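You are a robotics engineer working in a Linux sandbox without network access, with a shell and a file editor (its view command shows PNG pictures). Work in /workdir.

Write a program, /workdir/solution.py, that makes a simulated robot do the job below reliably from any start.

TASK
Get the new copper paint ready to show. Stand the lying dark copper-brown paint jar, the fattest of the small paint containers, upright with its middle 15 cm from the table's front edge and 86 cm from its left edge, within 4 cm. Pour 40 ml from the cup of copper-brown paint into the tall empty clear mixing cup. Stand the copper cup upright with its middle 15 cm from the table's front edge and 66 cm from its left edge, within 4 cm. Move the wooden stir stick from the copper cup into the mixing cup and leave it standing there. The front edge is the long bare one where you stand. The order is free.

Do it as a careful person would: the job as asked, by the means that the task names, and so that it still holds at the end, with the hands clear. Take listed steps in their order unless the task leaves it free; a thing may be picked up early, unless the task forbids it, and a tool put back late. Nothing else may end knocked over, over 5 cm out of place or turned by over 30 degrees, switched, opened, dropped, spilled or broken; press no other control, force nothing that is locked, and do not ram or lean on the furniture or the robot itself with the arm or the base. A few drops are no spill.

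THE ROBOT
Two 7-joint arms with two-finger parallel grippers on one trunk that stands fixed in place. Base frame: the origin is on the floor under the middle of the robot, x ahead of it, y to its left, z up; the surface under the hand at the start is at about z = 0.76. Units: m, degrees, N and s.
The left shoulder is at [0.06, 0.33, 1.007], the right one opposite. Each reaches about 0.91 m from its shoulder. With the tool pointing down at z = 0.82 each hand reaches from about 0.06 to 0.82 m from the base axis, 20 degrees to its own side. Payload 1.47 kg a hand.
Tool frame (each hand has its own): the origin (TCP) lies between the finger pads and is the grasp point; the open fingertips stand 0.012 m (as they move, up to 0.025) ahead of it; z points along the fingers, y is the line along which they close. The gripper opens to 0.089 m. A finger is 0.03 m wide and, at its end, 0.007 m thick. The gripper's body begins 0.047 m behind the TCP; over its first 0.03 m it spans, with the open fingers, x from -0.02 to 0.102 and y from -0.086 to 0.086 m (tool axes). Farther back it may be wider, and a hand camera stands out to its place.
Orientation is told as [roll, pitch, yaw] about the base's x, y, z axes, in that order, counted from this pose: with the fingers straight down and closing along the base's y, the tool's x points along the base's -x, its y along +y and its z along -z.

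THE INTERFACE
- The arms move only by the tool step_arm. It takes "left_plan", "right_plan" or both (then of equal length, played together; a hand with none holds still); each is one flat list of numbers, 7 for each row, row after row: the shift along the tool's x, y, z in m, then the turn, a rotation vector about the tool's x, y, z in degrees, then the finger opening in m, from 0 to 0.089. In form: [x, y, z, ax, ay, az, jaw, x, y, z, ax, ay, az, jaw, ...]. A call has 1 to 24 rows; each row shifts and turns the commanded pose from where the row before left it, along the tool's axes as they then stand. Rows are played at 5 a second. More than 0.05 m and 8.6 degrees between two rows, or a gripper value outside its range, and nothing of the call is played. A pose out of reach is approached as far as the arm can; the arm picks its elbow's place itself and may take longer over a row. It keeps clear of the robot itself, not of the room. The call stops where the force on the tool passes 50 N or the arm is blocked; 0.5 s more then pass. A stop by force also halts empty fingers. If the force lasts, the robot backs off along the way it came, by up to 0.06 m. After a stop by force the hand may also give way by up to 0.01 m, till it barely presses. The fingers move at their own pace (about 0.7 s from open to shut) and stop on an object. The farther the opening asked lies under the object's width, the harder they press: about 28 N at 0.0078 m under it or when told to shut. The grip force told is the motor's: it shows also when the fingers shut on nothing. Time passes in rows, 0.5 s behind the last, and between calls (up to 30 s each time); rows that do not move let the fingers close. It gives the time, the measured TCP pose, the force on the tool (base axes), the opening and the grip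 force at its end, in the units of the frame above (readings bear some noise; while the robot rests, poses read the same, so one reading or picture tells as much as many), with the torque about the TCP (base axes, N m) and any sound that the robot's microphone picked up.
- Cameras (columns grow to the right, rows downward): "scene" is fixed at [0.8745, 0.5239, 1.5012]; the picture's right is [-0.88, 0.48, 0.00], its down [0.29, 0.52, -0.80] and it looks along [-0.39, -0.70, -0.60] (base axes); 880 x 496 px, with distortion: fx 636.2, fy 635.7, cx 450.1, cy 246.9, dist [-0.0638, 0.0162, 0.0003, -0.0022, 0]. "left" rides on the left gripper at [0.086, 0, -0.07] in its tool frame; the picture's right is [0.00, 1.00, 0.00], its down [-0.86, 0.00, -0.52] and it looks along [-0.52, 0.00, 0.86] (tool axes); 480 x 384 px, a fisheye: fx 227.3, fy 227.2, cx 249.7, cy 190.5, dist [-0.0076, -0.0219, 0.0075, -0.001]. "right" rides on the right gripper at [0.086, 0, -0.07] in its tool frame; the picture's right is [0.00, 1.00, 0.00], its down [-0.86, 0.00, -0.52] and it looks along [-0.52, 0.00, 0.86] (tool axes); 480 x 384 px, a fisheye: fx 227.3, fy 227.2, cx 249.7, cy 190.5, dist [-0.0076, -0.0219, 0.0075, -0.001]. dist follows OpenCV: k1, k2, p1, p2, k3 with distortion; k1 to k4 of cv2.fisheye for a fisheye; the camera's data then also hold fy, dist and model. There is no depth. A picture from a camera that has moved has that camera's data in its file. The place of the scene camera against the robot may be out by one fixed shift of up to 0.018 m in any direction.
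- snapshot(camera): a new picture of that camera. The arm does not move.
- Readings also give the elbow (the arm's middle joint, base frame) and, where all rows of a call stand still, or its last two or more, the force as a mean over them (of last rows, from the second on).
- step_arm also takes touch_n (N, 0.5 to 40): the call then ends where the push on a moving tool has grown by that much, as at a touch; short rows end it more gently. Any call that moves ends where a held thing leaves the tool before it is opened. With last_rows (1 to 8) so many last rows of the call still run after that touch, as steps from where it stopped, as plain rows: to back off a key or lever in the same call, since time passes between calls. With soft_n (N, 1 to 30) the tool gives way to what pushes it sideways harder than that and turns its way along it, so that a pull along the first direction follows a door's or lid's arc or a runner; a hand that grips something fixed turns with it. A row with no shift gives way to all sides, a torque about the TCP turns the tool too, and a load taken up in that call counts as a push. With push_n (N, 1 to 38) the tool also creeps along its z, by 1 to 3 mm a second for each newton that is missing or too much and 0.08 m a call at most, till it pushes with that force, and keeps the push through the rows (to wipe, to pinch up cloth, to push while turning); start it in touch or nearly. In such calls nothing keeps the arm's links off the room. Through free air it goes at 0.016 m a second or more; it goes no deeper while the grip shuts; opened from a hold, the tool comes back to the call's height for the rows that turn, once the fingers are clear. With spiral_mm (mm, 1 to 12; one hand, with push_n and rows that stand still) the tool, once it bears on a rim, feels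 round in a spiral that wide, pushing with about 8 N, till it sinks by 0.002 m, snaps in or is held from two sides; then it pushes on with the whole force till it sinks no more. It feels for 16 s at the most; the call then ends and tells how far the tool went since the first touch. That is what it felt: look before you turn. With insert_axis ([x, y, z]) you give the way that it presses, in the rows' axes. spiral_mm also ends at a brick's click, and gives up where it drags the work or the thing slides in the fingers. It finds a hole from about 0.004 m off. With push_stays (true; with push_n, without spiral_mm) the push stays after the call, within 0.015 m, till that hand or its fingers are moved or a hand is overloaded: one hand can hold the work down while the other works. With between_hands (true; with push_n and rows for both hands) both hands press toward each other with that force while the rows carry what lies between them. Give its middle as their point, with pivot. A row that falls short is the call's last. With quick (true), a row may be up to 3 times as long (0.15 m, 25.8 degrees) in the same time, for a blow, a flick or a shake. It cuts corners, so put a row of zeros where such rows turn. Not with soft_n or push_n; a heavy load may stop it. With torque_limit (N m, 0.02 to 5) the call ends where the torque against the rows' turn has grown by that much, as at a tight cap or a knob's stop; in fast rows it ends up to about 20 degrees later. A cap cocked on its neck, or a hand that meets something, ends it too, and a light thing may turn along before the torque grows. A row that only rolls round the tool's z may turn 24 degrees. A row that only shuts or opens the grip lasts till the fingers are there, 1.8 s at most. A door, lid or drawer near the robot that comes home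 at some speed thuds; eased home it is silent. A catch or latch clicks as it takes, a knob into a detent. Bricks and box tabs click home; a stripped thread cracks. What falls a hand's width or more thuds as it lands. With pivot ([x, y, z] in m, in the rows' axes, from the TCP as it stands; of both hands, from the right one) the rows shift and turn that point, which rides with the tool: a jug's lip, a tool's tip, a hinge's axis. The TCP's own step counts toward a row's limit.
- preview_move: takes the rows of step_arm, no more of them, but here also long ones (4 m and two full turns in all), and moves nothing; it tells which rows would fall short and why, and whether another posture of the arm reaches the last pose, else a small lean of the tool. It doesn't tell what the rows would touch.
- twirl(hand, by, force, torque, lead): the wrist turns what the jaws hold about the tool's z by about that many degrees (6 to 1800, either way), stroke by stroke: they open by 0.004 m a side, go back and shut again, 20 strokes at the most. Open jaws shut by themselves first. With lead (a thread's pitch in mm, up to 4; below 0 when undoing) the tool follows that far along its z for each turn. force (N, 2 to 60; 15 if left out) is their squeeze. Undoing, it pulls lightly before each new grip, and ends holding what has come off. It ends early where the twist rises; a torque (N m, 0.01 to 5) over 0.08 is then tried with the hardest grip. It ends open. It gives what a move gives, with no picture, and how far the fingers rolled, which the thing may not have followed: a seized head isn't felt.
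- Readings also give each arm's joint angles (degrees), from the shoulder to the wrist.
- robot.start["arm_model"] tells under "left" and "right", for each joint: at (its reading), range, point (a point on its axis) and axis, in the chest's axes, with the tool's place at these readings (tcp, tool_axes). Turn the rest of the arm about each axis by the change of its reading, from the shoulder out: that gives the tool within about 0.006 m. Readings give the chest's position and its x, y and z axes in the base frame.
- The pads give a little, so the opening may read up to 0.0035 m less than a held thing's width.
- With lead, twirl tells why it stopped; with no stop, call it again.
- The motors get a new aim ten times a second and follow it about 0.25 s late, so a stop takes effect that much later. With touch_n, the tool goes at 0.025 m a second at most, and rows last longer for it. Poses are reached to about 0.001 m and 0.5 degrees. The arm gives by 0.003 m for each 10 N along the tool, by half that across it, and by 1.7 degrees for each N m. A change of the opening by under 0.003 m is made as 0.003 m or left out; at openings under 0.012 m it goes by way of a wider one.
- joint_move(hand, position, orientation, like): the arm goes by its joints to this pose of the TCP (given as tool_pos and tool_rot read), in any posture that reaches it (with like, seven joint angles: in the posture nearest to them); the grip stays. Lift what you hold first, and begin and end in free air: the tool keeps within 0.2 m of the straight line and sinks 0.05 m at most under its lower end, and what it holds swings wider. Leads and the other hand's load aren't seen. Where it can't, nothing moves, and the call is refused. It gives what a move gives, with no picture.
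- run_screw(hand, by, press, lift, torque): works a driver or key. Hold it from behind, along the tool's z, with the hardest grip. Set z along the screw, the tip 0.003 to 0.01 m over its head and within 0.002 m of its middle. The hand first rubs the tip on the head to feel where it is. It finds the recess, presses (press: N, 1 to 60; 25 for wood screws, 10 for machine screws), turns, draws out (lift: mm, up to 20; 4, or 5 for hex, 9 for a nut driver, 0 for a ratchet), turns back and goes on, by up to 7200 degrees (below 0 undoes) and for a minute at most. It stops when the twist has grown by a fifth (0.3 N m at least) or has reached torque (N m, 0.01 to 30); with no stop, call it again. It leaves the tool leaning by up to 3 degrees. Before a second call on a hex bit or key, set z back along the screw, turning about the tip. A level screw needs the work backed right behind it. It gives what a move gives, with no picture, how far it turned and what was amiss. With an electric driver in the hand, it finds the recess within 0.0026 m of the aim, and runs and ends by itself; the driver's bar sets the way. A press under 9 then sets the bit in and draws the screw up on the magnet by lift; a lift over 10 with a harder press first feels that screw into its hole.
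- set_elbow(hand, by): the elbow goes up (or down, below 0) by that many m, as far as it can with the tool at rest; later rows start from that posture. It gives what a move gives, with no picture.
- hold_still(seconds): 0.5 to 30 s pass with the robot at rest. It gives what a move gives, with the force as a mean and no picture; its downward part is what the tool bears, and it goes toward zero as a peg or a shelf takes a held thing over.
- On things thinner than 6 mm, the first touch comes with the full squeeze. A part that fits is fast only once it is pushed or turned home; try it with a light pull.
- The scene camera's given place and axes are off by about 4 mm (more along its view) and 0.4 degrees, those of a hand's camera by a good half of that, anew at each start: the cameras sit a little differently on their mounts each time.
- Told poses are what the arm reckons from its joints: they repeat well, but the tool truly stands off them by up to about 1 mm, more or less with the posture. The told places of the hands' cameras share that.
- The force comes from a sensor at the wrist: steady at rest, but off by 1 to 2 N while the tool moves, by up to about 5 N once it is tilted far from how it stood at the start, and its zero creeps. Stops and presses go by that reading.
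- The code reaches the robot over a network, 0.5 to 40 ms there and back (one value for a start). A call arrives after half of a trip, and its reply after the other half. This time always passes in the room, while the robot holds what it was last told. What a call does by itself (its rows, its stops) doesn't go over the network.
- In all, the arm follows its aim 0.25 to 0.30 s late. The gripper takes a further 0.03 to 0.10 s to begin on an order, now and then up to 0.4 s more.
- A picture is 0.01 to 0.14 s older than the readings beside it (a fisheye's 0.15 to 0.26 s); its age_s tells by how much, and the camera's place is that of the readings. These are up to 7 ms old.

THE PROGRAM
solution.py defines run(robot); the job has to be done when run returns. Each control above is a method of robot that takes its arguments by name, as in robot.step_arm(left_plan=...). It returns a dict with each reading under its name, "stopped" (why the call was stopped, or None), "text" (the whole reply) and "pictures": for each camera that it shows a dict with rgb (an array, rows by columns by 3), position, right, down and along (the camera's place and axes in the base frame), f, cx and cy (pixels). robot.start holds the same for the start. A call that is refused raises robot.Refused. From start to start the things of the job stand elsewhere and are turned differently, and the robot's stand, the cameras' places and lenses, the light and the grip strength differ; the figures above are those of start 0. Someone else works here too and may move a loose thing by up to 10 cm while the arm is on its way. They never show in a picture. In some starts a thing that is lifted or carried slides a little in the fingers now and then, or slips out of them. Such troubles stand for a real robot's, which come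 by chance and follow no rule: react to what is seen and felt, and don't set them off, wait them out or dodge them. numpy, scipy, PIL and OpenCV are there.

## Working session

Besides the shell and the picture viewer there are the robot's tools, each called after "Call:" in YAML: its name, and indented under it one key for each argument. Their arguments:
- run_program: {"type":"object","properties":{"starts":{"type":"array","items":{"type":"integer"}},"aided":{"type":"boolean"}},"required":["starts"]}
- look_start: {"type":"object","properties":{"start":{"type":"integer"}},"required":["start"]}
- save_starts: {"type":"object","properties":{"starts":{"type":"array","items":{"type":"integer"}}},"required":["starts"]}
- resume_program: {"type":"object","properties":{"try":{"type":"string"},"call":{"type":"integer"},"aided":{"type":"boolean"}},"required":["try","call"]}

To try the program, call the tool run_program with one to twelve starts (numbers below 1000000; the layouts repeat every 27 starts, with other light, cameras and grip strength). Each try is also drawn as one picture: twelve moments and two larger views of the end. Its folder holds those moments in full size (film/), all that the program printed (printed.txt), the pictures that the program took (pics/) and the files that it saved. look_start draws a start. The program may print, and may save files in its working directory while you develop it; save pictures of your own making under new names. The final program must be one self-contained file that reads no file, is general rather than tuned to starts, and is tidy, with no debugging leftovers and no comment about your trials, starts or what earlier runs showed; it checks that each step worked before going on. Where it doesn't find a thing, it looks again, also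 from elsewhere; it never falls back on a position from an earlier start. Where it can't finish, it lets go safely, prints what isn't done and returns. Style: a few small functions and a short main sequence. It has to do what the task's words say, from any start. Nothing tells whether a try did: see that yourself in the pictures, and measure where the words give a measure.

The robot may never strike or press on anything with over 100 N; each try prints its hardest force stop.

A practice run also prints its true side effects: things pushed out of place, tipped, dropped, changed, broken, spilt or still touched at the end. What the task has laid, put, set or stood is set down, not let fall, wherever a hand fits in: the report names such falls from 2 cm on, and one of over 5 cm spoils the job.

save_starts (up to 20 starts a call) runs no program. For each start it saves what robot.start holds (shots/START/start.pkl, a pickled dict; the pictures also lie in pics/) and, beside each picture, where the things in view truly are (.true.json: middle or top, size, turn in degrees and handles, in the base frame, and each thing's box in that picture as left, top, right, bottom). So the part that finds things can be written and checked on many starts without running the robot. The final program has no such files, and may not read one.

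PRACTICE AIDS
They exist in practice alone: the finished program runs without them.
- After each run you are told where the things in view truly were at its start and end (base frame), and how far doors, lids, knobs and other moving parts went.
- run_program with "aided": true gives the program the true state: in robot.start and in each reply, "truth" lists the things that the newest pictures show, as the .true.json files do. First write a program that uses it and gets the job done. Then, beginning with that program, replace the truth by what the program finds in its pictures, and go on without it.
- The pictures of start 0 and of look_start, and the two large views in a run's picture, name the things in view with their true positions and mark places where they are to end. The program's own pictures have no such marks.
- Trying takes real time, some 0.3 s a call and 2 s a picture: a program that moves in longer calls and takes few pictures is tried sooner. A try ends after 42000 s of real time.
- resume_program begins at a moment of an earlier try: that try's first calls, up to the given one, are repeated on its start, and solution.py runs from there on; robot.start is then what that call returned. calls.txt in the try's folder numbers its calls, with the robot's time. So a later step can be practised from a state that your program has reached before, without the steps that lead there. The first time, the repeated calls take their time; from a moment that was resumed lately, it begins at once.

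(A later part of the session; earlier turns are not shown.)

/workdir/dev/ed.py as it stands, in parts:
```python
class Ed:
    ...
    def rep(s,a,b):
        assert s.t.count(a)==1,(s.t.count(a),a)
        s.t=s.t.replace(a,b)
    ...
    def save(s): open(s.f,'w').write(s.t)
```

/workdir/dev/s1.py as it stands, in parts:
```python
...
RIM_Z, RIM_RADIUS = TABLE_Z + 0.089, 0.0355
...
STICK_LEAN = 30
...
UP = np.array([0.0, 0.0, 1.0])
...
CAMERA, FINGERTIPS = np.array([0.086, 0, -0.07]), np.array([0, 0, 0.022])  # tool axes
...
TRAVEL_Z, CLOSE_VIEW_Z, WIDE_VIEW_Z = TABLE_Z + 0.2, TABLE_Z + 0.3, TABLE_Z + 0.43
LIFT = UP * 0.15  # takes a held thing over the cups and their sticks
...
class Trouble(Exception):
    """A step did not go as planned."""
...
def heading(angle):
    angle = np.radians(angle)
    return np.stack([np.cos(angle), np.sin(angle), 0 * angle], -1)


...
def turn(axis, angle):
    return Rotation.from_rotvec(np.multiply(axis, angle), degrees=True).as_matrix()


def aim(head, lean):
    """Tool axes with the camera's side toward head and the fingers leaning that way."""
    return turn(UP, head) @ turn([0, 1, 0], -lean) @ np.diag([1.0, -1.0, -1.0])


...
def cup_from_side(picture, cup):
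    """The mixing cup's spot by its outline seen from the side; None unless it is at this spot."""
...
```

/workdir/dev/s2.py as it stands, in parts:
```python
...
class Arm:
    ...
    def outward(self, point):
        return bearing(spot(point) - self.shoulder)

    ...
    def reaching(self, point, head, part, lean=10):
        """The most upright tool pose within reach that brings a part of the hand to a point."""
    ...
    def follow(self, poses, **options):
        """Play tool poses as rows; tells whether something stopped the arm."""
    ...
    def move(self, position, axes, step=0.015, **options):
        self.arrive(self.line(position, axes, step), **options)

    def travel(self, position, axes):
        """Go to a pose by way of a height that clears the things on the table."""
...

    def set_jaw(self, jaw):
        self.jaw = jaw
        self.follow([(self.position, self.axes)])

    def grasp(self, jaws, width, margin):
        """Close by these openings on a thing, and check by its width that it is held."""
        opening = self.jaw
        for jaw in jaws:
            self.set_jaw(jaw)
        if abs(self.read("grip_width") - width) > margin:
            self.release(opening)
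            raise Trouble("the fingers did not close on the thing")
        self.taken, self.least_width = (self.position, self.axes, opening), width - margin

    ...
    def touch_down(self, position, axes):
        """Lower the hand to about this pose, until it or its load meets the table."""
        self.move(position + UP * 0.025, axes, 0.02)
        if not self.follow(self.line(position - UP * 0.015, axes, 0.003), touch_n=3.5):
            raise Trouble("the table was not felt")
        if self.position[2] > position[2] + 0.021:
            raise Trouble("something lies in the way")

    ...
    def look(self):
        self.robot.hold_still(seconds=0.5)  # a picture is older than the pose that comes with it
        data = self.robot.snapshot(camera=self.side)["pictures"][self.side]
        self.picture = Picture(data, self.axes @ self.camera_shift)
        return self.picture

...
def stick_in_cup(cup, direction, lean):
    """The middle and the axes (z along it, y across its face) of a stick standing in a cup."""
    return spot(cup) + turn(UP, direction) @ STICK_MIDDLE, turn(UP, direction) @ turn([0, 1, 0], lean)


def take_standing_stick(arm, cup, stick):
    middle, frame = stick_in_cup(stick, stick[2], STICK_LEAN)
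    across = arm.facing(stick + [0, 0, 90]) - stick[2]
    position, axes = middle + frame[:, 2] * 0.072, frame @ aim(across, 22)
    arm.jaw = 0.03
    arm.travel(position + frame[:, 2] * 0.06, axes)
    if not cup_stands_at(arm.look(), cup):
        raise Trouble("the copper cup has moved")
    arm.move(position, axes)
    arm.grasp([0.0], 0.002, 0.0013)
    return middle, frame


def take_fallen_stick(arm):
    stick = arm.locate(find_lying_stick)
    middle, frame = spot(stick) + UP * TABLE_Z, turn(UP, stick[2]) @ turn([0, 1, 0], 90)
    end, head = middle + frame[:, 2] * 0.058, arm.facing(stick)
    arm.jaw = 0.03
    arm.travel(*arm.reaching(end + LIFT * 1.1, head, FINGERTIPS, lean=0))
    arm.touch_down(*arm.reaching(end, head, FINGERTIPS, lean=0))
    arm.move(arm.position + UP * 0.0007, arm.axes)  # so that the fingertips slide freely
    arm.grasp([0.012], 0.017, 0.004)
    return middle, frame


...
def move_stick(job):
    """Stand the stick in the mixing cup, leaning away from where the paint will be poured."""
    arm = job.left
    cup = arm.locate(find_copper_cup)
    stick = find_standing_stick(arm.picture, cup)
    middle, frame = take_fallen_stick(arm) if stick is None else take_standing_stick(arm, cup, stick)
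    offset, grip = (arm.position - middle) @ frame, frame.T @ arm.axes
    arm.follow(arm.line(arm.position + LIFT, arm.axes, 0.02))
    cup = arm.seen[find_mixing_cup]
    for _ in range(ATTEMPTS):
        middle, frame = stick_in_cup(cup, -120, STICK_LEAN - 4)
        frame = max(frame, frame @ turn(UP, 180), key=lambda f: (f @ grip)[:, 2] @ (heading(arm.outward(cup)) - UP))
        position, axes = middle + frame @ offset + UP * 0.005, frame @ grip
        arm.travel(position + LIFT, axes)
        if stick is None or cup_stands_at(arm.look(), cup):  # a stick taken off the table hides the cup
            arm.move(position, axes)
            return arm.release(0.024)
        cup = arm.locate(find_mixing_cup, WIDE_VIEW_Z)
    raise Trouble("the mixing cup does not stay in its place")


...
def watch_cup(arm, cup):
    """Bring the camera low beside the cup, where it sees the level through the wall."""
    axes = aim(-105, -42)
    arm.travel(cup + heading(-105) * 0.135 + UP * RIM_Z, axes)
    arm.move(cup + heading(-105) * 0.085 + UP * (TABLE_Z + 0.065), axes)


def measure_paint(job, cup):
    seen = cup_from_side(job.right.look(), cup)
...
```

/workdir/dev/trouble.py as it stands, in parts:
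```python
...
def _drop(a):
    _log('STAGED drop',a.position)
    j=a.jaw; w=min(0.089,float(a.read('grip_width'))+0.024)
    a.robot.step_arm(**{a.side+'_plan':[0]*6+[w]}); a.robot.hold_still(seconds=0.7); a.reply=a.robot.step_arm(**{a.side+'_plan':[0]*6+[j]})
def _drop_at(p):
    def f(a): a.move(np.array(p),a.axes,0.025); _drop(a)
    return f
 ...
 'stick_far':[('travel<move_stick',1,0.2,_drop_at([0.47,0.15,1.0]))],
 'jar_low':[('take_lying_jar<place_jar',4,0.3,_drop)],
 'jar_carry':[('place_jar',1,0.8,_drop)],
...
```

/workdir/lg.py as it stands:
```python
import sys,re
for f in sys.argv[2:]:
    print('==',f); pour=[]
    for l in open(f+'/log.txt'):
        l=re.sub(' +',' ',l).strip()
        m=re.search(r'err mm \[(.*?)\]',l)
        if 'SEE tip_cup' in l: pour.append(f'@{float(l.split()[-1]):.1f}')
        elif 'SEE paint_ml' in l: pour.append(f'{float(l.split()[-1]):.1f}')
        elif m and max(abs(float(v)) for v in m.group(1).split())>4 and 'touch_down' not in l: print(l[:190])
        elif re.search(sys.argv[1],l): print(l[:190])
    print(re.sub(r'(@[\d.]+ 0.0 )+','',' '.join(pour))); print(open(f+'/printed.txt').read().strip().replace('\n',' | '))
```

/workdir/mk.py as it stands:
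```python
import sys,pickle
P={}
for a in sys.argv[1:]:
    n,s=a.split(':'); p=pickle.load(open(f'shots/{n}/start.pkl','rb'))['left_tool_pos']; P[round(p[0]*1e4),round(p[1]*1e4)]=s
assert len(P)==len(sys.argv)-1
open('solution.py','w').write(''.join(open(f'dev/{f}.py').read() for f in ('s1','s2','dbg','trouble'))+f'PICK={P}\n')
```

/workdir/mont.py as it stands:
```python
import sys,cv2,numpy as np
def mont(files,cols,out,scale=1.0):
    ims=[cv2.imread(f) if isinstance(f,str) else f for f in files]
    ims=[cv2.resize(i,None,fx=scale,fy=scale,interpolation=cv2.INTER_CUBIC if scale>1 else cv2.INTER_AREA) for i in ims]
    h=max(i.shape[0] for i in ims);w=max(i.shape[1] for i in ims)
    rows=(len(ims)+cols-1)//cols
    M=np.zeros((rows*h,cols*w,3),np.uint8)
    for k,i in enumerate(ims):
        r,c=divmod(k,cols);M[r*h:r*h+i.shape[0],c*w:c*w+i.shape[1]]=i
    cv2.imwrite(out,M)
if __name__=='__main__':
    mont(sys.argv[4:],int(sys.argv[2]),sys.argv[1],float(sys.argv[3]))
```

```bash
cd /workdir && cat dev/ed.py && python - <<'E'
import sys; sys.path.insert(0,'dev')
from ed import Ed
e=Ed('dev/s2.py')
e.rep('''    def set_jaw(self, jaw):
        self.jaw = jaw
        self.follow([(self.position, self.axes)])

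    def grasp(self, jaws, width, margin):''','''    def set_jaw(self, jaw, **options):
        self.jaw = jaw
        self.follow([(self.position, self.axes)], **options)

    def grasp(self, jaws, width, margin, **options):''')
e.rep('''            self.set_jaw(jaw)
        if abs(''','''            self.set_jaw(jaw, **options)
        if abs(''')
e.rep('''def take_fallen_stick(arm):
''','''def take_fallen_stick(arm):
    """Pinch the stick by its edges, bearing on the table so that the fingertips do not ride over it."""
''')
e.rep('''    arm.jaw = 0.03
    arm.travel(*arm.reaching(end + LIFT * 1.1, head, FINGERTIPS, lean=0))
    arm.touch_down(*arm.reaching(end, head, FINGERTIPS, lean=0))
    arm.move(arm.position + UP * 0.0007, arm.axes)  # so that the fingertips slide freely
    arm.grasp([0.012], 0.017, 0.004)
''','''    arm.jaw = 0.028
    arm.travel(*arm.reaching(end + LIFT * 1.1, head, FINGERTIPS, lean=22))
    arm.touch_down(*arm.reaching(end, head, FINGERTIPS, lean=22))
    arm.grasp([0.022, 0.015], 0.018, 0.0018, push_n=15)
''')
e.rep('''        middle, frame = stick_in_cup(cup, -120, STICK_LEAN - 4)''','''        middle, frame = stick_in_cup(cup, arm.outward(cup) if stick is None else -120, STICK_LEAN - 4)''')
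e.rep('''    axes = aim(-105, -42)
    arm.travel(cup + heading(-105) * 0.135 + UP * RIM_Z, axes)
''','''    axes = aim(-105, -42)
    arm.travel(cup + heading(-105) * 0.135 + UP * TRAVEL_Z, axes)
    if cup_from_side(arm.look(), cup) is None:
        raise Trouble("the mixing cup has moved")
    arm.move(cup + heading(-105) * 0.135 + UP * RIM_Z, axes, 0.03)
''')
e.save()
e=Ed('dev/trouble.py')
e.rep('''def _drop_at(p):
    def f(a): a.move(np.array(p),a.axes,0.025); _drop(a)''','''def _drop_at(p,tw=0):
    def f(a): a.move(np.array(p),turn(UP,tw)@a.axes,0.025); _drop(a)''')
e.rep(" 'jar_low':"," 'stick_turn':[('travel<move_stick',1,0.2,_drop_at([0.45,0.15,0.97],150))],\n 'stick_side':[('travel<move_stick',1,0.2,_drop_at([0.45,0.15,0.97],-80))],\n 'jar_low':")
e.save()
E
python mk.py 27:stick_mid 29:stick_far 30:mix_right 31:stick_turn 32:stick_side 33:stick_top 34:stick_mid 36:mix_right
```

```text
class Ed:
    def __init__(s,f): s.f=f; s.t=open(f).read()
    def rep(s,a,b):
        assert s.t.count(a)==1,(s.t.count(a),a)
        s.t=s.t.replace(a,b)
    def between(s,a,b,new):
        i=s.t.index(a); j=s.t.index(b,i) if b else len(s.t); s.t=s.t[:i]+new+s.t[j:]
    def save(s): open(s.f,'w').write(s.t)
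```

Call:
run_program:
  starts: [27,29,30,31,32,33,34,36]
  aided: true

```text
start 27: the program ran to its end; ended at 398 s after 306 calls; force stops 0; side effects: stick copper was dropped, not set down; picture: runs/021_start27/film.png
truly, at the start (base frame, m): copper paint jar middle [0.792, -0.192, 0.787], turned -88.0 degrees; bare table front top [0.317, -0.2, 0.76], turned -90.0 degrees; copper paint cup middle [0.669, 0.055, 0.806], turned -90.0 degrees; empty mixing cup middle [0.542, -0.07, 0.806], turned 97.0 degrees; copper stir stick middle [0.666, 0.074, 0.831], turned -169.0 degrees; cup pour top [0.542, -0.07, 0.766], turned 97.0 degrees; berry stir stick middle [0.673, -0.219, 0.831], turned -171.0 degrees; violet stir stick middle [0.683, -0.126, 0.831], turned 161.0 degrees; gold stir stick middle [0.681, -0.311, 0.831], turned -173.0 degrees; berry paint cup middle [0.676, -0.239, 0.806], turned -90.0 degrees; violet paint cup middle [0.676, -0.144, 0.806], turned -90.0 degrees; teal stir stick middle [0.673, -0.026, 0.831], turned 176.0 degrees; teal paint cup middle [0.671, -0.046, 0.806], turned -90.0 degrees; gold paint cup middle [0.683, -0.33, 0.806], turned -90.0 degrees; white stir stick middle [0.673, -0.447, 0.825], turned -103.0 degrees; small riser cup middle [0.57, 0.35, 0.788], turned -90.0 degrees
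truly, at the end (base frame, m): copper paint jar middle [0.34, -0.15, 0.809], turned 14.0 degrees; bare table front top [0.317, -0.2, 0.76], turned -90.0 degrees; copper paint cup middle [0.339, 0.043, 0.804], turned -129.0 degrees; empty mixing cup middle [0.542, -0.07, 0.806], turned 97.0 degrees; copper stir stick middle [0.547, 0.051, 0.763], turned -128.0 degrees; cup pour top [0.542, -0.07, 0.766], turned 97.0 degrees; small riser cup middle [0.57, 0.35, 0.788], turned -90.0 degrees; blank canvas middle [0.655, 0.435, 0.819], turned -90.0 degrees; white stir stick middle [0.673, -0.447, 0.825], turned -103.0 degrees; small riser cup middle [0.57, 0.52, 0.788], turned -90.0 degrees; measuring jug middle [0.697, -0.465, 0.822], turned 133.0 degrees; drip tray middle [0.655, 0.435, 0.773], turned -90.0 degrees; kitchen scale middle [0.575, -0.7, 0.771], turned -90.0 degrees; gold stir stick middle [0.681, -0.311, 0.831], turned -173.0 degrees; kitchen scale tare button middle [0.489, -0.755, 0.781], slid to -0.0 (shut 0.0, open 0.002); gold paint cup middle [0.683, -0.33, 0.806], turned -90.0 degrees
truly, parts that move: kitchen scale tare button slides from 0 (shut) to 2 (open) mm: -0 at the start, -0 to -0 on the way, -0 at the end; teal bottle lid turns from 0 (shut) to 150 (open) degrees: 0 at the start, 0 to 0 on the way, 0 at the end; berry bottle lid turns from 0 (shut) to 150 (open) degrees: 0 at the start, 0 to 0 on the way, 0 at the end; violet bottle lid turns from 0 (shut) to 150 (open) degrees: 0 at the start, 0 to 0 on the way, 0 at the end
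SCENARIO stick_mid
move_stick: the held thing slipped out of the fingers
move_stick: the fingers did not close on the thing
move_stick: the fingers did not close on the thing
move_stick: the fingers did not close on the thing
move_stick: the fingers did not close on the thing
move_stick: the fingers did not close on the thing
move_stick: the held thing slipped out of the fingers
move_stick: the fingers did not close on the thing
Paint in the mixing cup: 36 ml by its level, 40 ml by the tilt.
Not done: standing the stir stick in the mixing cup

start 29: the program ran to its end; ended at 420 s after 324 calls; force stops 0; side effects: stick copper was dropped, not set down; picture: runs/021_start29/film.png
truly, at the start (base frame, m): copper paint jar middle [0.792, -0.092, 0.787], turned -88.0 degrees; bare table front top [0.317, -0.1, 0.76], turned -90.0 degrees; copper paint cup middle [0.669, 0.155, 0.806], turned -90.0 degrees; empty mixing cup middle [0.552, 0.051, 0.806], turned 130.0 degrees; copper stir stick middle [0.666, 0.174, 0.831], turned -169.0 degrees; cup pour top [0.552, 0.051, 0.766], turned 130.0 degrees; kitchen scale tare button middle [0.489, -0.655, 0.781], slid to -0.0 (shut 0.0, open 0.002); kitchen scale middle [0.575, -0.6, 0.771], turned -90.0 degrees; spinner switch middle [0.458, -0.86, 0.784], turned to -12.0 degrees (shut -12.0, open 12.0); white stir stick middle [0.673, -0.347, 0.825], turned -103.0 degrees
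truly, at the end (base frame, m): copper paint jar middle [0.342, -0.052, 0.809], turned 15.0 degrees; bare table front top [0.317, -0.1, 0.76], turned -90.0 degrees; copper paint cup middle [0.341, 0.146, 0.804], turned -130.0 degrees; empty mixing cup middle [0.552, 0.051, 0.806], turned 130.0 degrees; copper stir stick middle [0.455, 0.186, 0.763], turned -157.0 degrees; cup pour top [0.552, 0.051, 0.766], turned 130.0 degrees; small riser cup middle [0.57, 0.45, 0.788], turned -90.0 degrees; kitchen scale tare button middle [0.489, -0.655, 0.781], slid to -0.0 (shut 0.0, open 0.002); kitchen scale middle [0.575, -0.6, 0.771], turned -90.0 degrees; blank canvas middle [0.655, 0.535, 0.819], turned -90.0 degrees; white stir stick middle [0.673, -0.347, 0.825], turned -103.0 degrees; measuring jug middle [0.697, -0.365, 0.822], turned 133.0 degrees; small riser cup middle [0.57, 0.62, 0.788], turned -90.0 degrees; drip tray middle [0.655, 0.535, 0.773], turned -90.0 degrees; small riser cup middle [0.74, 0.45, 0.788], turned -90.0 degrees
truly, parts that move: kitchen scale tare button slides from 0 (shut) to 2 (open) mm: -0 at the start, -0 to -0 on the way, -0 at the end; spinner switch turns from -12 (shut) to 12 (open) degrees: -12 at the start, -12 to -12 on the way, -12 at the end; teal bottle lid turns from 0 (shut) to 150 (open) degrees: 0 at the start, 0 to 0 on the way, 0 at the end; berry bottle lid turns from 0 (shut) to 150 (open) degrees: 0 at the start, 0 to 0 on the way, 0 at the end; violet bottle lid turns from 0 (shut) to 150 (open) degrees: 0 at the start, 0 to 0 on the way, 0 at the end
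SCENARIO stick_far
move_stick: the held thing slipped out of the fingers
move_stick: the fingers did not close on the thing
move_stick: the fingers did not close on the thing
move_stick: the fingers did not close on the thing
move_stick: the fingers did not close on the thing
move_stick: the fingers did not close on the thing
move_stick: the fingers did not close on the thing
move_stick: the fingers did not close on the thing
Paint in the mixing cup: 37 ml by its level, 40 ml by the tilt.
Not done: standing the stir stick in the mixing cup

start 30: the program ran to its end; ended at 290 s after 221 calls; force stops 0; side effects: cup pour was pushed out of place; picture: runs/021_start30/film.png
truly, at the start (base frame, m): copper paint jar middle [0.792, -0.192, 0.787], turned -88.0 degrees; bare table front top [0.317, -0.2, 0.76], turned -90.0 degrees; copper paint cup middle [0.669, 0.055, 0.806], turned -90.0 degrees; empty mixing cup middle [0.512, -0.07, 0.806], turned -8.0 degrees; copper stir stick middle [0.666, 0.074, 0.831], turned -169.0 degrees; cup pour top [0.512, -0.07, 0.766], turned -8.0 degrees; kitchen scale tare button middle [0.489, -0.755, 0.781], slid to -0.0 (shut 0.0, open 0.002); kitchen scale middle [0.575, -0.7, 0.771], turned -90.0 degrees
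truly, at the end (base frame, m): copper paint jar middle [0.34, -0.149, 0.809], turned 14.0 degrees; bare table front top [0.317, -0.2, 0.76], turned -90.0 degrees; copper paint cup middle [0.34, 0.047, 0.804], turned -131.0 degrees; empty mixing cup middle [0.542, -0.16, 0.806], turned -9.0 degrees; copper stir stick middle [0.535, -0.177, 0.831], turned 155.0 degrees; cup pour top [0.542, -0.16, 0.766], turned -9.0 degrees; small riser cup middle [0.57, 0.35, 0.788], turned -90.0 degrees; blank canvas middle [0.655, 0.435, 0.819], turned -90.0 degrees; small riser cup middle [0.57, 0.52, 0.788], turned -90.0 degrees; white stir stick middle [0.673, -0.447, 0.825], turned -103.0 degrees; measuring jug middle [0.697, -0.465, 0.822], turned 133.0 degrees; drip tray middle [0.655, 0.435, 0.773], turned -90.0 degrees; kitchen scale middle [0.575, -0.7, 0.771], turned -90.0 degrees; gold stir stick middle [0.681, -0.311, 0.831], turned -173.0 degrees; kitchen scale tare button middle [0.489, -0.755, 0.781], slid to -0.0 (shut 0.0, open 0.002); gold paint cup middle [0.683, -0.33, 0.806], turned -90.0 degrees
truly, parts that move: kitchen scale tare button slides from 0 (shut) to 2 (open) mm: -0 at the start, -0 to -0 on the way, -0 at the end; teal bottle lid turns from 0 (shut) to 150 (open) degrees: 0 at the start, 0 to 0 on the way, 0 at the end; berry bottle lid turns from 0 (shut) to 150 (open) degrees: 0 at the start, 0 to 0 on the way, 0 at the end; violet bottle lid turns from 0 (shut) to 150 (open) degrees: 0 at the start, 0 to 0 on the way, 0 at the end
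SCENARIO mix_right
pour_paint: the mixing cup has moved
Paint in the mixing cup: 42 ml by its level, 41 ml by the tilt.
All done.

start 31: the program ran to its end; ended at 386 s after 288 calls; force stops 2, the hardest at 59 N; side effects: cup pour was pushed out of place; stick copper was dropped, not set down; picture: runs/021_start31/film.png
truly, at the start (base frame, m): copper paint jar middle [0.792, -0.192, 0.787], turned -88.0 degrees; bare table front top [0.317, -0.2, 0.76], turned -90.0 degrees; copper paint cup middle [0.669, 0.055, 0.806], turned -90.0 degrees; empty mixing cup middle [0.529, -0.039, 0.806], turned 104.0 degrees; copper stir stick middle [0.666, 0.074, 0.831], turned -169.0 degrees; cup pour top [0.529, -0.039, 0.766], turned 104.0 degrees; kitchen scale tare button middle [0.489, -0.755, 0.781], slid to -0.0 (shut 0.0, open 0.002); small riser cup middle [0.57, 0.35, 0.788], turned -90.0 degrees; kitchen scale middle [0.575, -0.7, 0.771], turned -90.0 degrees; teal stir stick middle [0.673, -0.026, 0.831], turned 176.0 degrees
truly, at the end (base frame, m): copper paint jar middle [0.34, -0.153, 0.809], turned 16.0 degrees; bare table front top [0.317, -0.2, 0.76], turned -90.0 degrees; copper paint cup middle [0.341, 0.048, 0.804], turned -130.0 degrees; empty mixing cup middle [0.571, -0.03, 0.806], turned 150.0 degrees; copper stir stick middle [0.584, 0.029, 0.763], turned 68.0 degrees; cup pour top [0.571, -0.03, 0.766], turned 150.0 degrees; small riser cup middle [0.57, 0.35, 0.788], turned -90.0 degrees; blank canvas middle [0.655, 0.435, 0.819], turned -90.0 degrees; small riser cup middle [0.57, 0.52, 0.788], turned -90.0 degrees; white stir stick middle [0.673, -0.447, 0.825], turned -103.0 degrees; measuring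 jug middle [0.697, -0.465, 0.822], turned 133.0 degrees; drip tray middle [0.655, 0.435, 0.773], turned -90.0 degrees; kitchen scale middle [0.575, -0.7, 0.771], turned -90.0 degrees; gold stir stick middle [0.681, -0.311, 0.831], turned -173.0 degrees; kitchen scale tare button middle [0.489, -0.755, 0.781], slid to -0.0 (shut 0.0, open 0.002); gold paint cup middle [0.683, -0.33, 0.806], turned -90.0 degrees
truly, parts that move: kitchen scale tare button slides from 0 (shut) to 2 (open) mm: -0 at the start, -0 to -0 on the way, -0 at the end; teal bottle lid turns from 0 (shut) to 150 (open) degrees: 0 at the start, 0 to 0 on the way, 0 at the end; berry bottle lid turns from 0 (shut) to 150 (open) degrees: 0 at the start, 0 to 0 on the way, 0 at the end; violet bottle lid turns from 0 (shut) to 150 (open) degrees: 0 at the start, 0 to 0 on the way, 0 at the end
SCENARIO stick_turn
move_stick: the held thing slipped out of the fingers
move_stick: the left hand fell short of [ 0.54 -0.05  0.9 ]
While backing off: the held thing slipped out of the fingers
move_stick: the left hand fell short of [0.47 0.01 0.98]
move_stick: the left hand met something: stopped in row 8 (left hand): the force on the tool passed its limit at 53 N (the readings are from after the stop); the commanded pose is now the measured one
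move_stick: the left hand met something: stopped in row 7 (left hand): the force on the tool passed its limit at 59 N (the readings are from after the stop); the commanded pose is now the measured one
move_stick: the left hand fell short of [0.5  0.   0.81]
move_stick: the left hand fell short of [0.5  0.   0.81]
move_stick: the held thing slipped out of the fingers
Paint in the mixing cup: 41 ml by its level, 41 ml by the tilt.
Not done: standing the stir stick in the mixing cup

start 32: the program ran to its end; ended at 373 s after 289 calls; force stops 0; side effects: stick copper was dropped, not set down; picture: runs/021_start32/film.png
truly, at the start (base frame, m): copper paint jar middle [0.792, -0.242, 0.787], turned -88.0 degrees; bare table front top [0.317, -0.25, 0.76], turned -90.0 degrees; copper paint cup middle [0.669, 0.005, 0.806], turned -90.0 degrees; empty mixing cup middle [0.546, -0.097, 0.806], turned -131.0 degrees; copper stir stick middle [0.666, 0.024, 0.831], turned -169.0 degrees; cup pour top [0.546, -0.097, 0.766], turned -131.0 degrees; berry stir stick middle [0.672, -0.269, 0.831], turned -171.0 degrees; violet stir stick middle [0.683, -0.176, 0.831], turned 161.0 degrees; violet paint cup middle [0.676, -0.194, 0.806], turned -90.0 degrees; teal stir stick middle [0.673, -0.076, 0.831], turned 176.0 degrees; berry paint cup middle [0.676, -0.289, 0.806], turned -90.0 degrees; gold stir stick middle [0.681, -0.361, 0.831], turned -173.0 degrees; teal paint cup middle [0.671, -0.096, 0.806], turned -90.0 degrees; small riser cup middle [0.57, 0.3, 0.788], turned -90.0 degrees; gold paint cup middle [0.683, -0.38, 0.806], turned -90.0 degrees
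truly, at the end (base frame, m): copper paint jar middle [0.336, -0.202, 0.809], turned 16.0 degrees; copper paint cup middle [0.335, -0.006, 0.804], turned -129.0 degrees; empty mixing cup middle [0.546, -0.097, 0.806], turned -131.0 degrees; copper stir stick middle [0.519, 0.075, 0.763], turned 123.0 degrees; cup pour top [0.546, -0.097, 0.766], turned -131.0 degrees; small riser cup middle [0.57, 0.311, 0.788], turned -91.0 degrees; small riser cup middle [0.573, 0.481, 0.788], turned -91.0 degrees; blank canvas middle [0.656, 0.395, 0.819], turned -91.0 degrees; white stir stick middle [0.673, -0.497, 0.825], turned -103.0 degrees; measuring jug middle [0.697, -0.515, 0.822], turned 133.0 degrees; gold stir stick middle [0.681, -0.361, 0.831], turned -173.0 degrees; copper jar cap middle [0.336, -0.202, 0.854], turned 16.0 degrees; drip tray middle [0.656, 0.395, 0.773], turned -91.0 degrees; gold paint cup middle [0.683, -0.38, 0.806], turned -90.0 degrees; berry stir stick middle [0.673, -0.27, 0.83], turned -170.0 degrees; berry paint cup middle [0.676, -0.289, 0.806], turned -90.0 degrees
truly, parts that move: kitchen scale tare button slides from 0 (shut) to 2 (open) mm: -0 at the start, -0 to -0 on the way, -0 at the end; teal bottle lid turns from 0 (shut) to 150 (open) degrees: 0 at the start, 0 to 0 on the way, 0 at the end; berry bottle lid turns from 0 (shut) to 150 (open) degrees: 0 at the start, 0 to 0 on the way, 0 at the end; violet bottle lid turns from 0 (shut) to 150 (open) degrees: 0 at the start, 0 to 0 on the way, 0 at the end
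SCENARIO stick_side
move_stick: the held thing slipped out of the fingers
move_stick: the fingers did not close on the thing
move_stick: something lies in the way
move_stick: something lies in the way
move_stick: something lies in the way
move_stick: something lies in the way
move_stick: something lies in the way
move_stick: the held thing slipped out of the fingers
Paint in the mixing cup: 41 ml by its level, 40 ml by the tilt.
Not done: standing the stir stick in the mixing cup

start 33: the program ran to its end; ended at 254 s after 211 calls; force stops 0; side effects: none; picture: runs/021_start33/film.png
truly, at the start (base frame, m): copper paint jar middle [0.792, -0.192, 0.787], turned -88.0 degrees; bare table front top [0.317, -0.2, 0.76], turned -90.0 degrees; copper paint cup middle [0.669, 0.055, 0.806], turned -90.0 degrees; empty mixing cup middle [0.539, -0.034, 0.806], turned 128.0 degrees; copper stir stick middle [0.666, 0.074, 0.831], turned -169.0 degrees; cup pour top [0.539, -0.034, 0.766], turned 128.0 degrees; teal stir stick middle [0.673, -0.026, 0.831], turned 176.0 degrees
truly, at the end (base frame, m): copper paint jar middle [0.341, -0.151, 0.809], turned 19.0 degrees; bare table front top [0.317, -0.2, 0.76], turned -90.0 degrees; copper paint cup middle [0.341, 0.049, 0.804], turned -132.0 degrees; empty mixing cup middle [0.539, -0.034, 0.806], turned 128.0 degrees; copper stir stick middle [0.531, -0.051, 0.83], turned 149.0 degrees; cup pour top [0.539, -0.034, 0.766], turned 128.0 degrees; small riser cup middle [0.57, 0.35, 0.788], turned -90.0 degrees; blank canvas middle [0.655, 0.435, 0.819], turned -90.0 degrees; small riser cup middle [0.57, 0.52, 0.788], turned -90.0 degrees; white stir stick middle [0.673, -0.447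, 0.825], turned -103.0 degrees; measuring jug middle [0.697, -0.465, 0.822], turned 133.0 degrees; drip tray middle [0.655, 0.435, 0.773], turned -90.0 degrees; kitchen scale middle [0.575, -0.7, 0.771], turned -90.0 degrees; gold stir stick middle [0.681, -0.311, 0.831], turned -173.0 degrees; kitchen scale tare button middle [0.489, -0.755, 0.781], slid to -0.0 (shut 0.0, open 0.002); gold paint cup middle [0.683, -0.33, 0.806], turned -90.0 degrees
truly, parts that move: kitchen scale tare button slides from 0 (shut) to 2 (open) mm: -0 at the start, -0 to -0 on the way, -0 at the end; teal bottle lid turns from 0 (shut) to 150 (open) degrees: 0 at the start, 0 to 0 on the way, 0 at the end; berry bottle lid turns from 0 (shut) to 150 (open) degrees: 0 at the start, 0 to 0 on the way, 0 at the end; violet bottle lid turns from 0 (shut) to 150 (open) degrees: 0 at the start, 0 to 0 on the way, 0 at the end
SCENARIO stick_top
move_stick: the held thing slipped out of the fingers
Paint in the mixing cup: 39 ml by its level, 41 ml by the tilt.
All done.

start 34: the program ran to its end; ended at 407 s after 313 calls; force stops 0; side effects: stick copper was dropped, not set down; picture: runs/021_start34/film.png
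truly, at the start (base frame, m): copper paint jar middle [0.842, -0.142, 0.787], turned -88.0 degrees; bare table front top [0.367, -0.15, 0.76], turned -90.0 degrees; copper paint cup middle [0.719, 0.105, 0.806], turned -90.0 degrees; empty mixing cup middle [0.579, 0.019, 0.806], turned 90.0 degrees; copper stir stick middle [0.716, 0.124, 0.831], turned -169.0 degrees; cup pour top [0.579, 0.019, 0.766], turned 90.0 degrees; kitchen scale tare button middle [0.539, -0.705, 0.781], slid to -0.0 (shut 0.0, open 0.002); kitchen scale middle [0.625, -0.65, 0.771], turned -90.0 degrees; spinner switch middle [0.508, -0.91, 0.784], turned to -12.0 degrees (shut -12.0, open 12.0); spinner plate middle [0.665, -0.91, 0.819], turned to -0.0 degrees (shut 0.0, open 360.0); paint spinner middle [0.665, -0.91, 0.815], turned -90.0 degrees; white stir stick middle [0.723, -0.398, 0.825], turned -103.0 degrees
truly, at the end (base frame, m): copper paint jar middle [0.389, -0.101, 0.809], turned 15.0 degrees; bare table front top [0.367, -0.15, 0.76], turned -90.0 degrees; copper paint cup middle [0.389, 0.096, 0.804], turned -129.0 degrees; empty mixing cup middle [0.579, 0.019, 0.806], turned 90.0 degrees; copper stir stick middle [0.573, 0.088, 0.763], turned -124.0 degrees; cup pour top [0.579, 0.019, 0.766], turned 90.0 degrees; small riser cup middle [0.62, 0.4, 0.788], turned -90.0 degrees; kitchen scale tare button middle [0.539, -0.705, 0.781], slid to -0.0 (shut 0.0, open 0.002); blank canvas middle [0.705, 0.485, 0.819], turned -90.0 degrees; small riser cup middle [0.62, 0.57, 0.788], turned -90.0 degrees; kitchen scale middle [0.625, -0.65, 0.771], turned -90.0 degrees; white stir stick middle [0.723, -0.398, 0.825], turned -103.0 degrees; measuring jug middle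 [0.747, -0.415, 0.822], turned 133.0 degrees; drip tray middle [0.705, 0.485, 0.773], turned -90.0 degrees
truly, parts that move: kitchen scale tare button slides from 0 (shut) to 2 (open) mm: -0 at the start, -0 to -0 on the way, -0 at the end; spinner switch turns from -12 (shut) to 12 (open) degrees: -12 at the start, -12 to -12 on the way, -12 at the end; spinner plate turns from 0 (shut) to 360 (open) degrees: -0 at the start, -0 to -0 on the way, -0 at the end; teal bottle lid turns from 0 (shut) to 150 (open) degrees: 0 at the start, 0 to 0 on the way, 0 at the end; berry bottle lid turns from 0 (shut) to 150 (open) degrees: 0 at the start, 0 to 0 on the way, 0 at the end; violet bottle lid turns from 0 (shut) to 150 (open) degrees: 0 at the start, 0 to 0 on the way, 0 at the end
SCENARIO stick_mid
move_stick: the held thing slipped out of the fingers
move_stick: the fingers did not close on the thing
move_stick: the fingers did not close on the thing
move_stick: the fingers did not close on the thing
move_stick: the fingers did not close on the thing
move_stick: the fingers did not close on the thing
move_stick: the fingers did not close on the thing
move_stick: the fingers did not close on the thing
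Paint in the mixing cup: 28 ml by its level, 40 ml by the tilt.
Not done: standing the stir stick in the mixing cup

start 36: the program ran to its end; ended at 280 s after 214 calls; force stops 0; side effects: cup pour was pushed out of place; picture: runs/021_start36/film.png
truly, at the start (base frame, m): copper paint jar middle [0.792, -0.192, 0.787], turned -88.0 degrees; bare table front top [0.317, -0.2, 0.76], turned -90.0 degrees; copper paint cup middle [0.669, 0.055, 0.806], turned -90.0 degrees; empty mixing cup middle [0.546, -0.06, 0.806], turned -23.0 degrees; copper stir stick middle [0.666, 0.075, 0.831], turned -169.0 degrees; cup pour top [0.546, -0.06, 0.766], turned -23.0 degrees; berry stir stick middle [0.673, -0.219, 0.831], turned -171.0 degrees; violet stir stick middle [0.683, -0.125, 0.831], turned 161.0 degrees; violet paint cup middle [0.676, -0.144, 0.806], turned -90.0 degrees; berry paint cup middle [0.676, -0.238, 0.806], turned -90.0 degrees; gold stir stick middle [0.681, -0.311, 0.831], turned -173.0 degrees; teal stir stick middle [0.673, -0.026, 0.831], turned 176.0 degrees; teal paint cup middle [0.671, -0.046, 0.806], turned -90.0 degrees; gold paint cup middle [0.684, -0.33, 0.806], turned -90.0 degrees; white stir stick middle [0.674, -0.447, 0.825], turned -103.0 degrees
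truly, at the end (base frame, m): copper paint jar middle [0.337, -0.149, 0.809], turned 14.0 degrees; bare table front top [0.317, -0.2, 0.76], turned -90.0 degrees; copper paint cup middle [0.337, 0.046, 0.804], turned -129.0 degrees; empty mixing cup middle [0.577, -0.149, 0.806], turned -22.0 degrees; copper stir stick middle [0.569, -0.166, 0.83], turned 154.0 degrees; cup pour top [0.577, -0.149, 0.766], turned -22.0 degrees; small riser cup middle [0.57, 0.35, 0.788], turned -90.0 degrees; blank canvas middle [0.655, 0.435, 0.819], turned -90.0 degrees; small riser cup middle [0.57, 0.52, 0.788], turned -90.0 degrees; white stir stick middle [0.674, -0.447, 0.825], turned -103.0 degrees; measuring jug middle [0.697, -0.465, 0.822], turned 133.0 degrees; drip tray middle [0.655, 0.435, 0.773], turned -90.0 degrees; kitchen scale middle [0.575, -0.7, 0.771], turned -90.0 degrees; gold stir stick middle [0.681, -0.311, 0.831], turned -173.0 degrees; kitchen scale tare button middle [0.489, -0.755, 0.781], slid to -0.0 (shut 0.0, open 0.002); gold paint cup middle [0.684, -0.33, 0.806], turned -90.0 degrees
truly, parts that move: kitchen scale tare button slides from 0 (shut) to 2 (open) mm: -0 at the start, -0 to -0 on the way, -0 at the end; teal bottle lid turns from 0 (shut) to 150 (open) degrees: 0 at the start, 0 to 0 on the way, 0 at the end; berry bottle lid turns from 0 (shut) to 150 (open) degrees: 0 at the start, 0 to 0 on the way, 0 at the end; violet bottle lid turns from 0 (shut) to 150 (open) degrees: 0 at the start, 0 to 0 on the way, 0 at the end
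SCENARIO mix_right
pour_paint: the mixing cup has moved
Paint in the mixing cup: 43 ml by its level, 39 ml by the tilt.
All done.
```

```bash
cd /workdir && f(){ sed 's/  */ /g; s/follow<//; s/left //; s/the force on the tool//; s/(left hand)//' | cut -c1-175; }; grep 'grasp\|touch_down<take_fallen.*stopped' runs/021_start27/log.txt | sed -n 2,13p | f; echo; grep -A60 'STAGED drop' runs/021_start31/log.txt | grep -v 'PIC\|look_down\|find_mix\|find_cop\|find_stand\|park' | f | head -30; echo;  grep 'CHG copper stir\|touch_down<take_fallen.*stopped\|lying_stick' runs/021_start32/log.txt | f | head -12; python lg.py xxxx runs/021_start34 runs/021_start32 runs/021_start36| grep '@'
```

```text
t=63.0 touch_down<take_fallen_stick [0.487 0.096 0.766] err mm [ 0.1 0.4 24.6] q [ 43. 15. -9. 140. 46. 4. -47.] F [-0.1 0.2 0.1] w 0.0281 0.0 stopped in row 7 :  changed by a
t=63.7 set_jaw<grasp [0.487 0.096 0.791] err mm [ 0.6 -0.7 0.2] q [ 43. 15. -9. 140. 46. 4. -46.] F [-6.2 3.1 12.6] w 0.0223 1.4 
t=64.7 set_jaw<grasp [0.487 0.095 0.791] err mm [ 2.1 0.8 -0.1] q [ 43. 15. -9. 140. 46. 4. -47.] F [-3.8 3.3 12.9] w 0.0147 1.6 
t=67.6 release<grasp [0.468 0.112 0.856] err mm [-1. -0.6 -7.2] q [ 54. 0. -24. 148. 16. 10. -22.] F [-0.2 0.1 -0.4] w 0.0283 0.1 
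t=87.1 touch_down<take_fallen_stick [0.488 0.096 0.766] err mm [-0.3 -0.4 24.7] q [ 35. 14. -2. 141. 35. 3. -39.] F [-0.2 0. -0.3] w 0.0281 0.1 stopped in row 7 :  changed by 
t=88.1 set_jaw<grasp [0.487 0.096 0.791] err mm [ 1. -1.5 0. ] q [ 34. 15. -1. 141. 36. 4. -40.] F [-8.3 3. 15.7] w 0.0228 2.3 
t=89.0 set_jaw<grasp [0.488 0.095 0.791] err mm [ 2.3 2.4 -0.1] q [ 34. 15. -1. 141. 36. 4. -40.] F [-3.5 3.1 12.3] w 0.0152 1.2 
t=92.3 release<grasp [0.47 0.113 0.856] err mm [-1.5 -2.6 -6.3] q [ 41. 0. -12. 147. 16. 11. -23.] F [ 0.2 0.2 -0.5] w 0.0276 0.1 
t=111.3 touch_down<take_fallen_stick [0.487 0.097 0.766] err mm [ 0.2 -0.3 24.7] q [ 27. 14. 5. 142. 30. 2. -35.] F [-0.2 0.3 -0.4] w 0.0283 0.1 stopped in row 7 :  changed by
t=112.3 set_jaw<grasp [0.487 0.097 0.791] err mm [ 0.8 -0.4 0.1] q [ 28. 14. 5. 142. 29. 2. -35.] F [-5.5 2.5 11.3] w 0.0223 1.0 
t=113.9 set_jaw<grasp [0.488 0.096 0.791] err mm [ 1.8 -0.1 0. ] q [ 28. 14. 4. 142. 29. 2. -35.] F [-0.2 0.5 0.1] w 0.0147 0.1 stopped in row 1 : the held thing left the tool
t=116.5 release<grasp [0.468 0.112 0.856] err mm [-0.9 0.7 -0.2] q [ 32. -1. -4. 148. 15. 12. -23.] F [-0.4 0.3 0.1] w 0.0281 0.0 

STAGED drop [0.4488 0.1492 0.9701]
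t=47.2 travel<move_stick [0.449 0.15 0.97 ] err mm [0. 0. 0.] q [ 87. 29. -66. 98. 5. 94. 176.] F [0.4 0.2 1.6] w 0.0 22.8 
CHG copper stir stick [0.666, 0.074, 0.831] -> [0.455, 0.104, 0.763] -3.0 90
SEE find_lying_stick None
SEE find_lying_stick [ 0.454 0.1033 -92.9657]
SEE find_lying_stick [ 0.453 0.1006 -92.4037]
t=68.4 travel<take_fallen_stick [0.451 0.051 0.946] err mm [ 0.1 -0. 0.6] q [134. -91. -68. 122. -73. 87. -14.] F [-0.7 -0.6 -0.9] w 0.0279 0.0 
t=70.6 touch_down<take_fallen_stick [0.451 0.051 0.806] err mm [-0.8 -0.6 0.1] q [128. -96. -87. 129. -88. 75. -16.] F [-0.5 -0.6 -0.6] w 0.0279 0.0 
t=72.7 touch_down<take_fallen_stick [0.451 0.051 0.766] err mm [ 0.1 -0. 24.2] q [128. -97. -90. 129. -89. 73. -16.] F [-0.3 -0.5 -0.2] w 0.0279 0.1 stopped in row 8 :  change
t=73.7 set_jaw<grasp [0.451 0.051 0.791] err mm [ 4.8 -1.8 -1.4] q [129. -96. -90. 128. -90. 73. -16.] F [ 1.9 3.2 12.2] w 0.0229 1.8 
t=75.0 set_jaw<grasp [0.456 0.049 0.789] err mm [-2.3 -2.5 1.3] q [129. -96. -90. 128. -90. 72. -16.] F [-0.2 2.5 14.9] w 0.0177 17.6 
t=77.2 move_stick [0.454 0.047 0.94 ] err mm [-0.4 -0.4 -9.1] q [133. -88. -72. 123. -73. 83. -14.] F [-0.3 -0.3 -1.3] w 0.0177 18.3 
t=78.2 travel<move_stick [0.453 0.046 0.961] err mm [ 0.3 -0.6 0.2] q [134. -86. -69. 120. -69. 85. -14.] F [-0.5 -0.2 -1.1] w 0.0177 18.5 
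t=81.1 travel<move_stick [ 0.541 -0.047 1.047] err mm [ 0.6 -0.4 -0.3] q [ 136. -96. -82. 134. -166. 53. 74.] F [-2.3 1. -0.9] w 0.0177 17.7 
t=82.8 move_stick [ 0.541 -0.047 0.897] err mm [-0.5 -0.7 88.6] q [ 135. -70. -93. 133. -176. 49. 107.] F [-2.7 0.9 -0.6] w 0.0177 18.0 
t=83.5 put_back<back_off [ 0.541 -0.047 0.94 ] err mm [ 0. 0.2 40.6] q [ 136. -66. -94. 133. -176. 49. 111.] F [-2.6 1.1 -0.6] w 0.0177 18.7 
t=86.0 put_back<back_off [0.454 0.047 0.94 ] err mm [ 20.8 -24.2 10.8] q [ 166. -20. -139. 105. -154. -36. 103.] F [-0.9 -0.1 -1.6] w 0.0149 0.1 stopped in row 10 : the held t
t=96.5 set_jaw<unfold [0.44 0.38 1.1 ] err mm [ 0.2 -0.1 -0.2] q [ 28. -46. -27. 139. -26. 57. 13.] F [-0.3 0.6 0.4] w 0.0887 0.1 
CHG copper stir stick [0.455, 0.104, 0.763] -> [0.497, 0.054, 0.763] -172.0 90
SEE camera_shift [-0.0004 -0. -0.0002]
SEE find_lying_stick [ 0.4961 0.052 -81.7898]
SEE find_lying_stick [ 0.4961 0.051 -81.2653]
t=112.0 travel<take_fallen_stick [0.504 0.002 0.946] err mm [-0. -0. 0.7] q [ 55. 8. -24. 116. 29. 45. -69.] F [-0.6 -0.3 -0.9] w 0.0276 0.0 
t=114.6 touch_down<take_fallen_stick [0.504 0.002 0.806] err mm [11.4 -2.1 58.2] q [ 52. 17. -21. 119. 45. 35. -84.] F [-1.6 0.4 4.5] w 0.0291 1.1 stopped in row 8 :  passed i

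CHG copper stir stick [0.666, 0.024, 0.831] -> [0.494, 0.16, 0.763] -70.0 90
SEE find_lying_stick [ 0.4968 0.1638 19.5796]
SEE find_lying_stick [ 0.4953 0.162 19.3923]
t=64.2 touch_down<take_fallen_stick [0.542 0.179 0.766] err mm [-1.5 -0.5 33.9] q [ -5. 17. 24. 131. -55. 24. 85.] F [ 0.2 -2. 1.8] w 0.0281 0.1 stopped in row 5 :  changed by
SEE find_lying_stick [ 0.4948 0.1627 19.5047]
t=89.1 touch_down<take_fallen_stick [0.542 0.179 0.766] err mm [-0.2 -0.5 37.1] q [ 2. 16. 16. 132. -51. 22. 83.] F [ 0.4 -0.5 0.5] w 0.0281 0.0 stopped in row 3 :  changed by
SEE find_lying_stick [ 0.4959 0.1627 18.8304]
t=108.7 touch_down<take_fallen_stick [0.543 0.179 0.766] err mm [ 0.5 0.2 36.7] q [ 5. 16. 14. 132. -50. 22. 81.] F [ 0.5 -1.1 0.9] w 0.0283 0.1 stopped in row 4 :  changed by
SEE find_lying_stick [ 0.4956 0.1624 18.9053]
t=289.2 touch_down<take_fallen_stick [0.543 0.179 0.766] err mm [-0.5 -1.2 37.2] q [-87. -45. 111. 131. 60. 27. 2.] F [-0.1 -0.7 1. ] w 0.0281 0.1 stopped in row 3 :  changed 
SEE find_lying_stick [ 0.4951 0.1604 20.4037]
t=307.0 touch_down<take_fallen_stick [0.542 0.178 0.766] err mm [-0.3 0.4 38.7] q [-92. -36. 117. 133. 44. 20. 14.] F [ 0.2 -0.2 0.5] w 0.0283 0.0 stopped in row 2 :  changed 
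0.0 0.0 @63.0 19.5 @63.6 18.7 @64.2 19.7 @64.8 19.3 @65.4 19.3 @66.0 19.1 @66.6 20.2 @67.2 22.0 @67.8 23.6 @68.4 25.7 @69.0 27.9 @0.0 28.1
0.0 0.0 @58.5 5.1 @59.1 13.4 @59.7 16.2 @60.3 18.5 @60.9 21.4 @61.5 24.3 @62.1 27.1 @62.7 29.7 @63.3 32.8 @63.9 34.9 @64.5 38.2 @65.1 39.3 @0.0 41.4
0.0 0.0 @61.5 10.7 @62.1 14.4 @62.7 18.3 @63.3 21.4 @63.9 23.6 @64.5 26.5 @65.1 28.7 @65.7 32.0 @66.3 34.0 @66.9 36.3 @67.5 39.5 @0.0 42.9
```

```bash
cd /workdir && cat gz.py; grep -B3 'SEE paint_ml' runs/021_start34/log.txt | grep 'PIC\|paint_ml' | paste - - | tail -14
```

```text
import sys,re,pickle,cv2,numpy as np
from mont import mont
ims=[]
for R in sys.argv[2:]:
    L=open(R+'/log.txt').read().splitlines(); o=[]
    for l in L:
        if l.startswith('PIC'): n=int(l.split()[1])
        if 'SEE paint_ml' in l: o.append((n,float(l.split()[-1])))
    for n,v in o[-int(sys.argv[1]):]:
        im=cv2.resize(pickle.load(open(f'{R}/p{n:02d}_right.pkl','rb'))['rgb'][175:245,208:292,::-1],None,fx=3.5,fy=3.5,interpolation=cv2.INTER_CUBIC)[::-1,::-1].copy()
        cv2.putText(im,f'{R[9:]} {v:.1f}',(2,14),0,0.5,(0,255,255),1); ims.append(im)
mont(ims,6,'v/a.png')
PIC 33 right	SEE paint_ml 0.0
PIC 34 right	SEE paint_ml 0.0
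PIC 35 right	SEE paint_ml 19.4784
PIC 36 right	SEE paint_ml 18.7109
PIC 37 right	SEE paint_ml 19.6707
PIC 38 right	SEE paint_ml 19.2862
PIC 39 right	SEE paint_ml 19.2862
PIC 40 right	SEE paint_ml 19.0943
PIC 41 right	SEE paint_ml 20.2489
PIC 42 right	SEE paint_ml 21.994
PIC 43 right	SEE paint_ml 23.5586
PIC 44 right	SEE paint_ml 25.7303
PIC 45 right	SEE paint_ml 27.9259
PIC 46 right	SEE paint_ml 28.1267
```

```bash
cd /workdir && python gz.py 12 runs/021_start34 runs/021_start36
```

```text
(no output)
```

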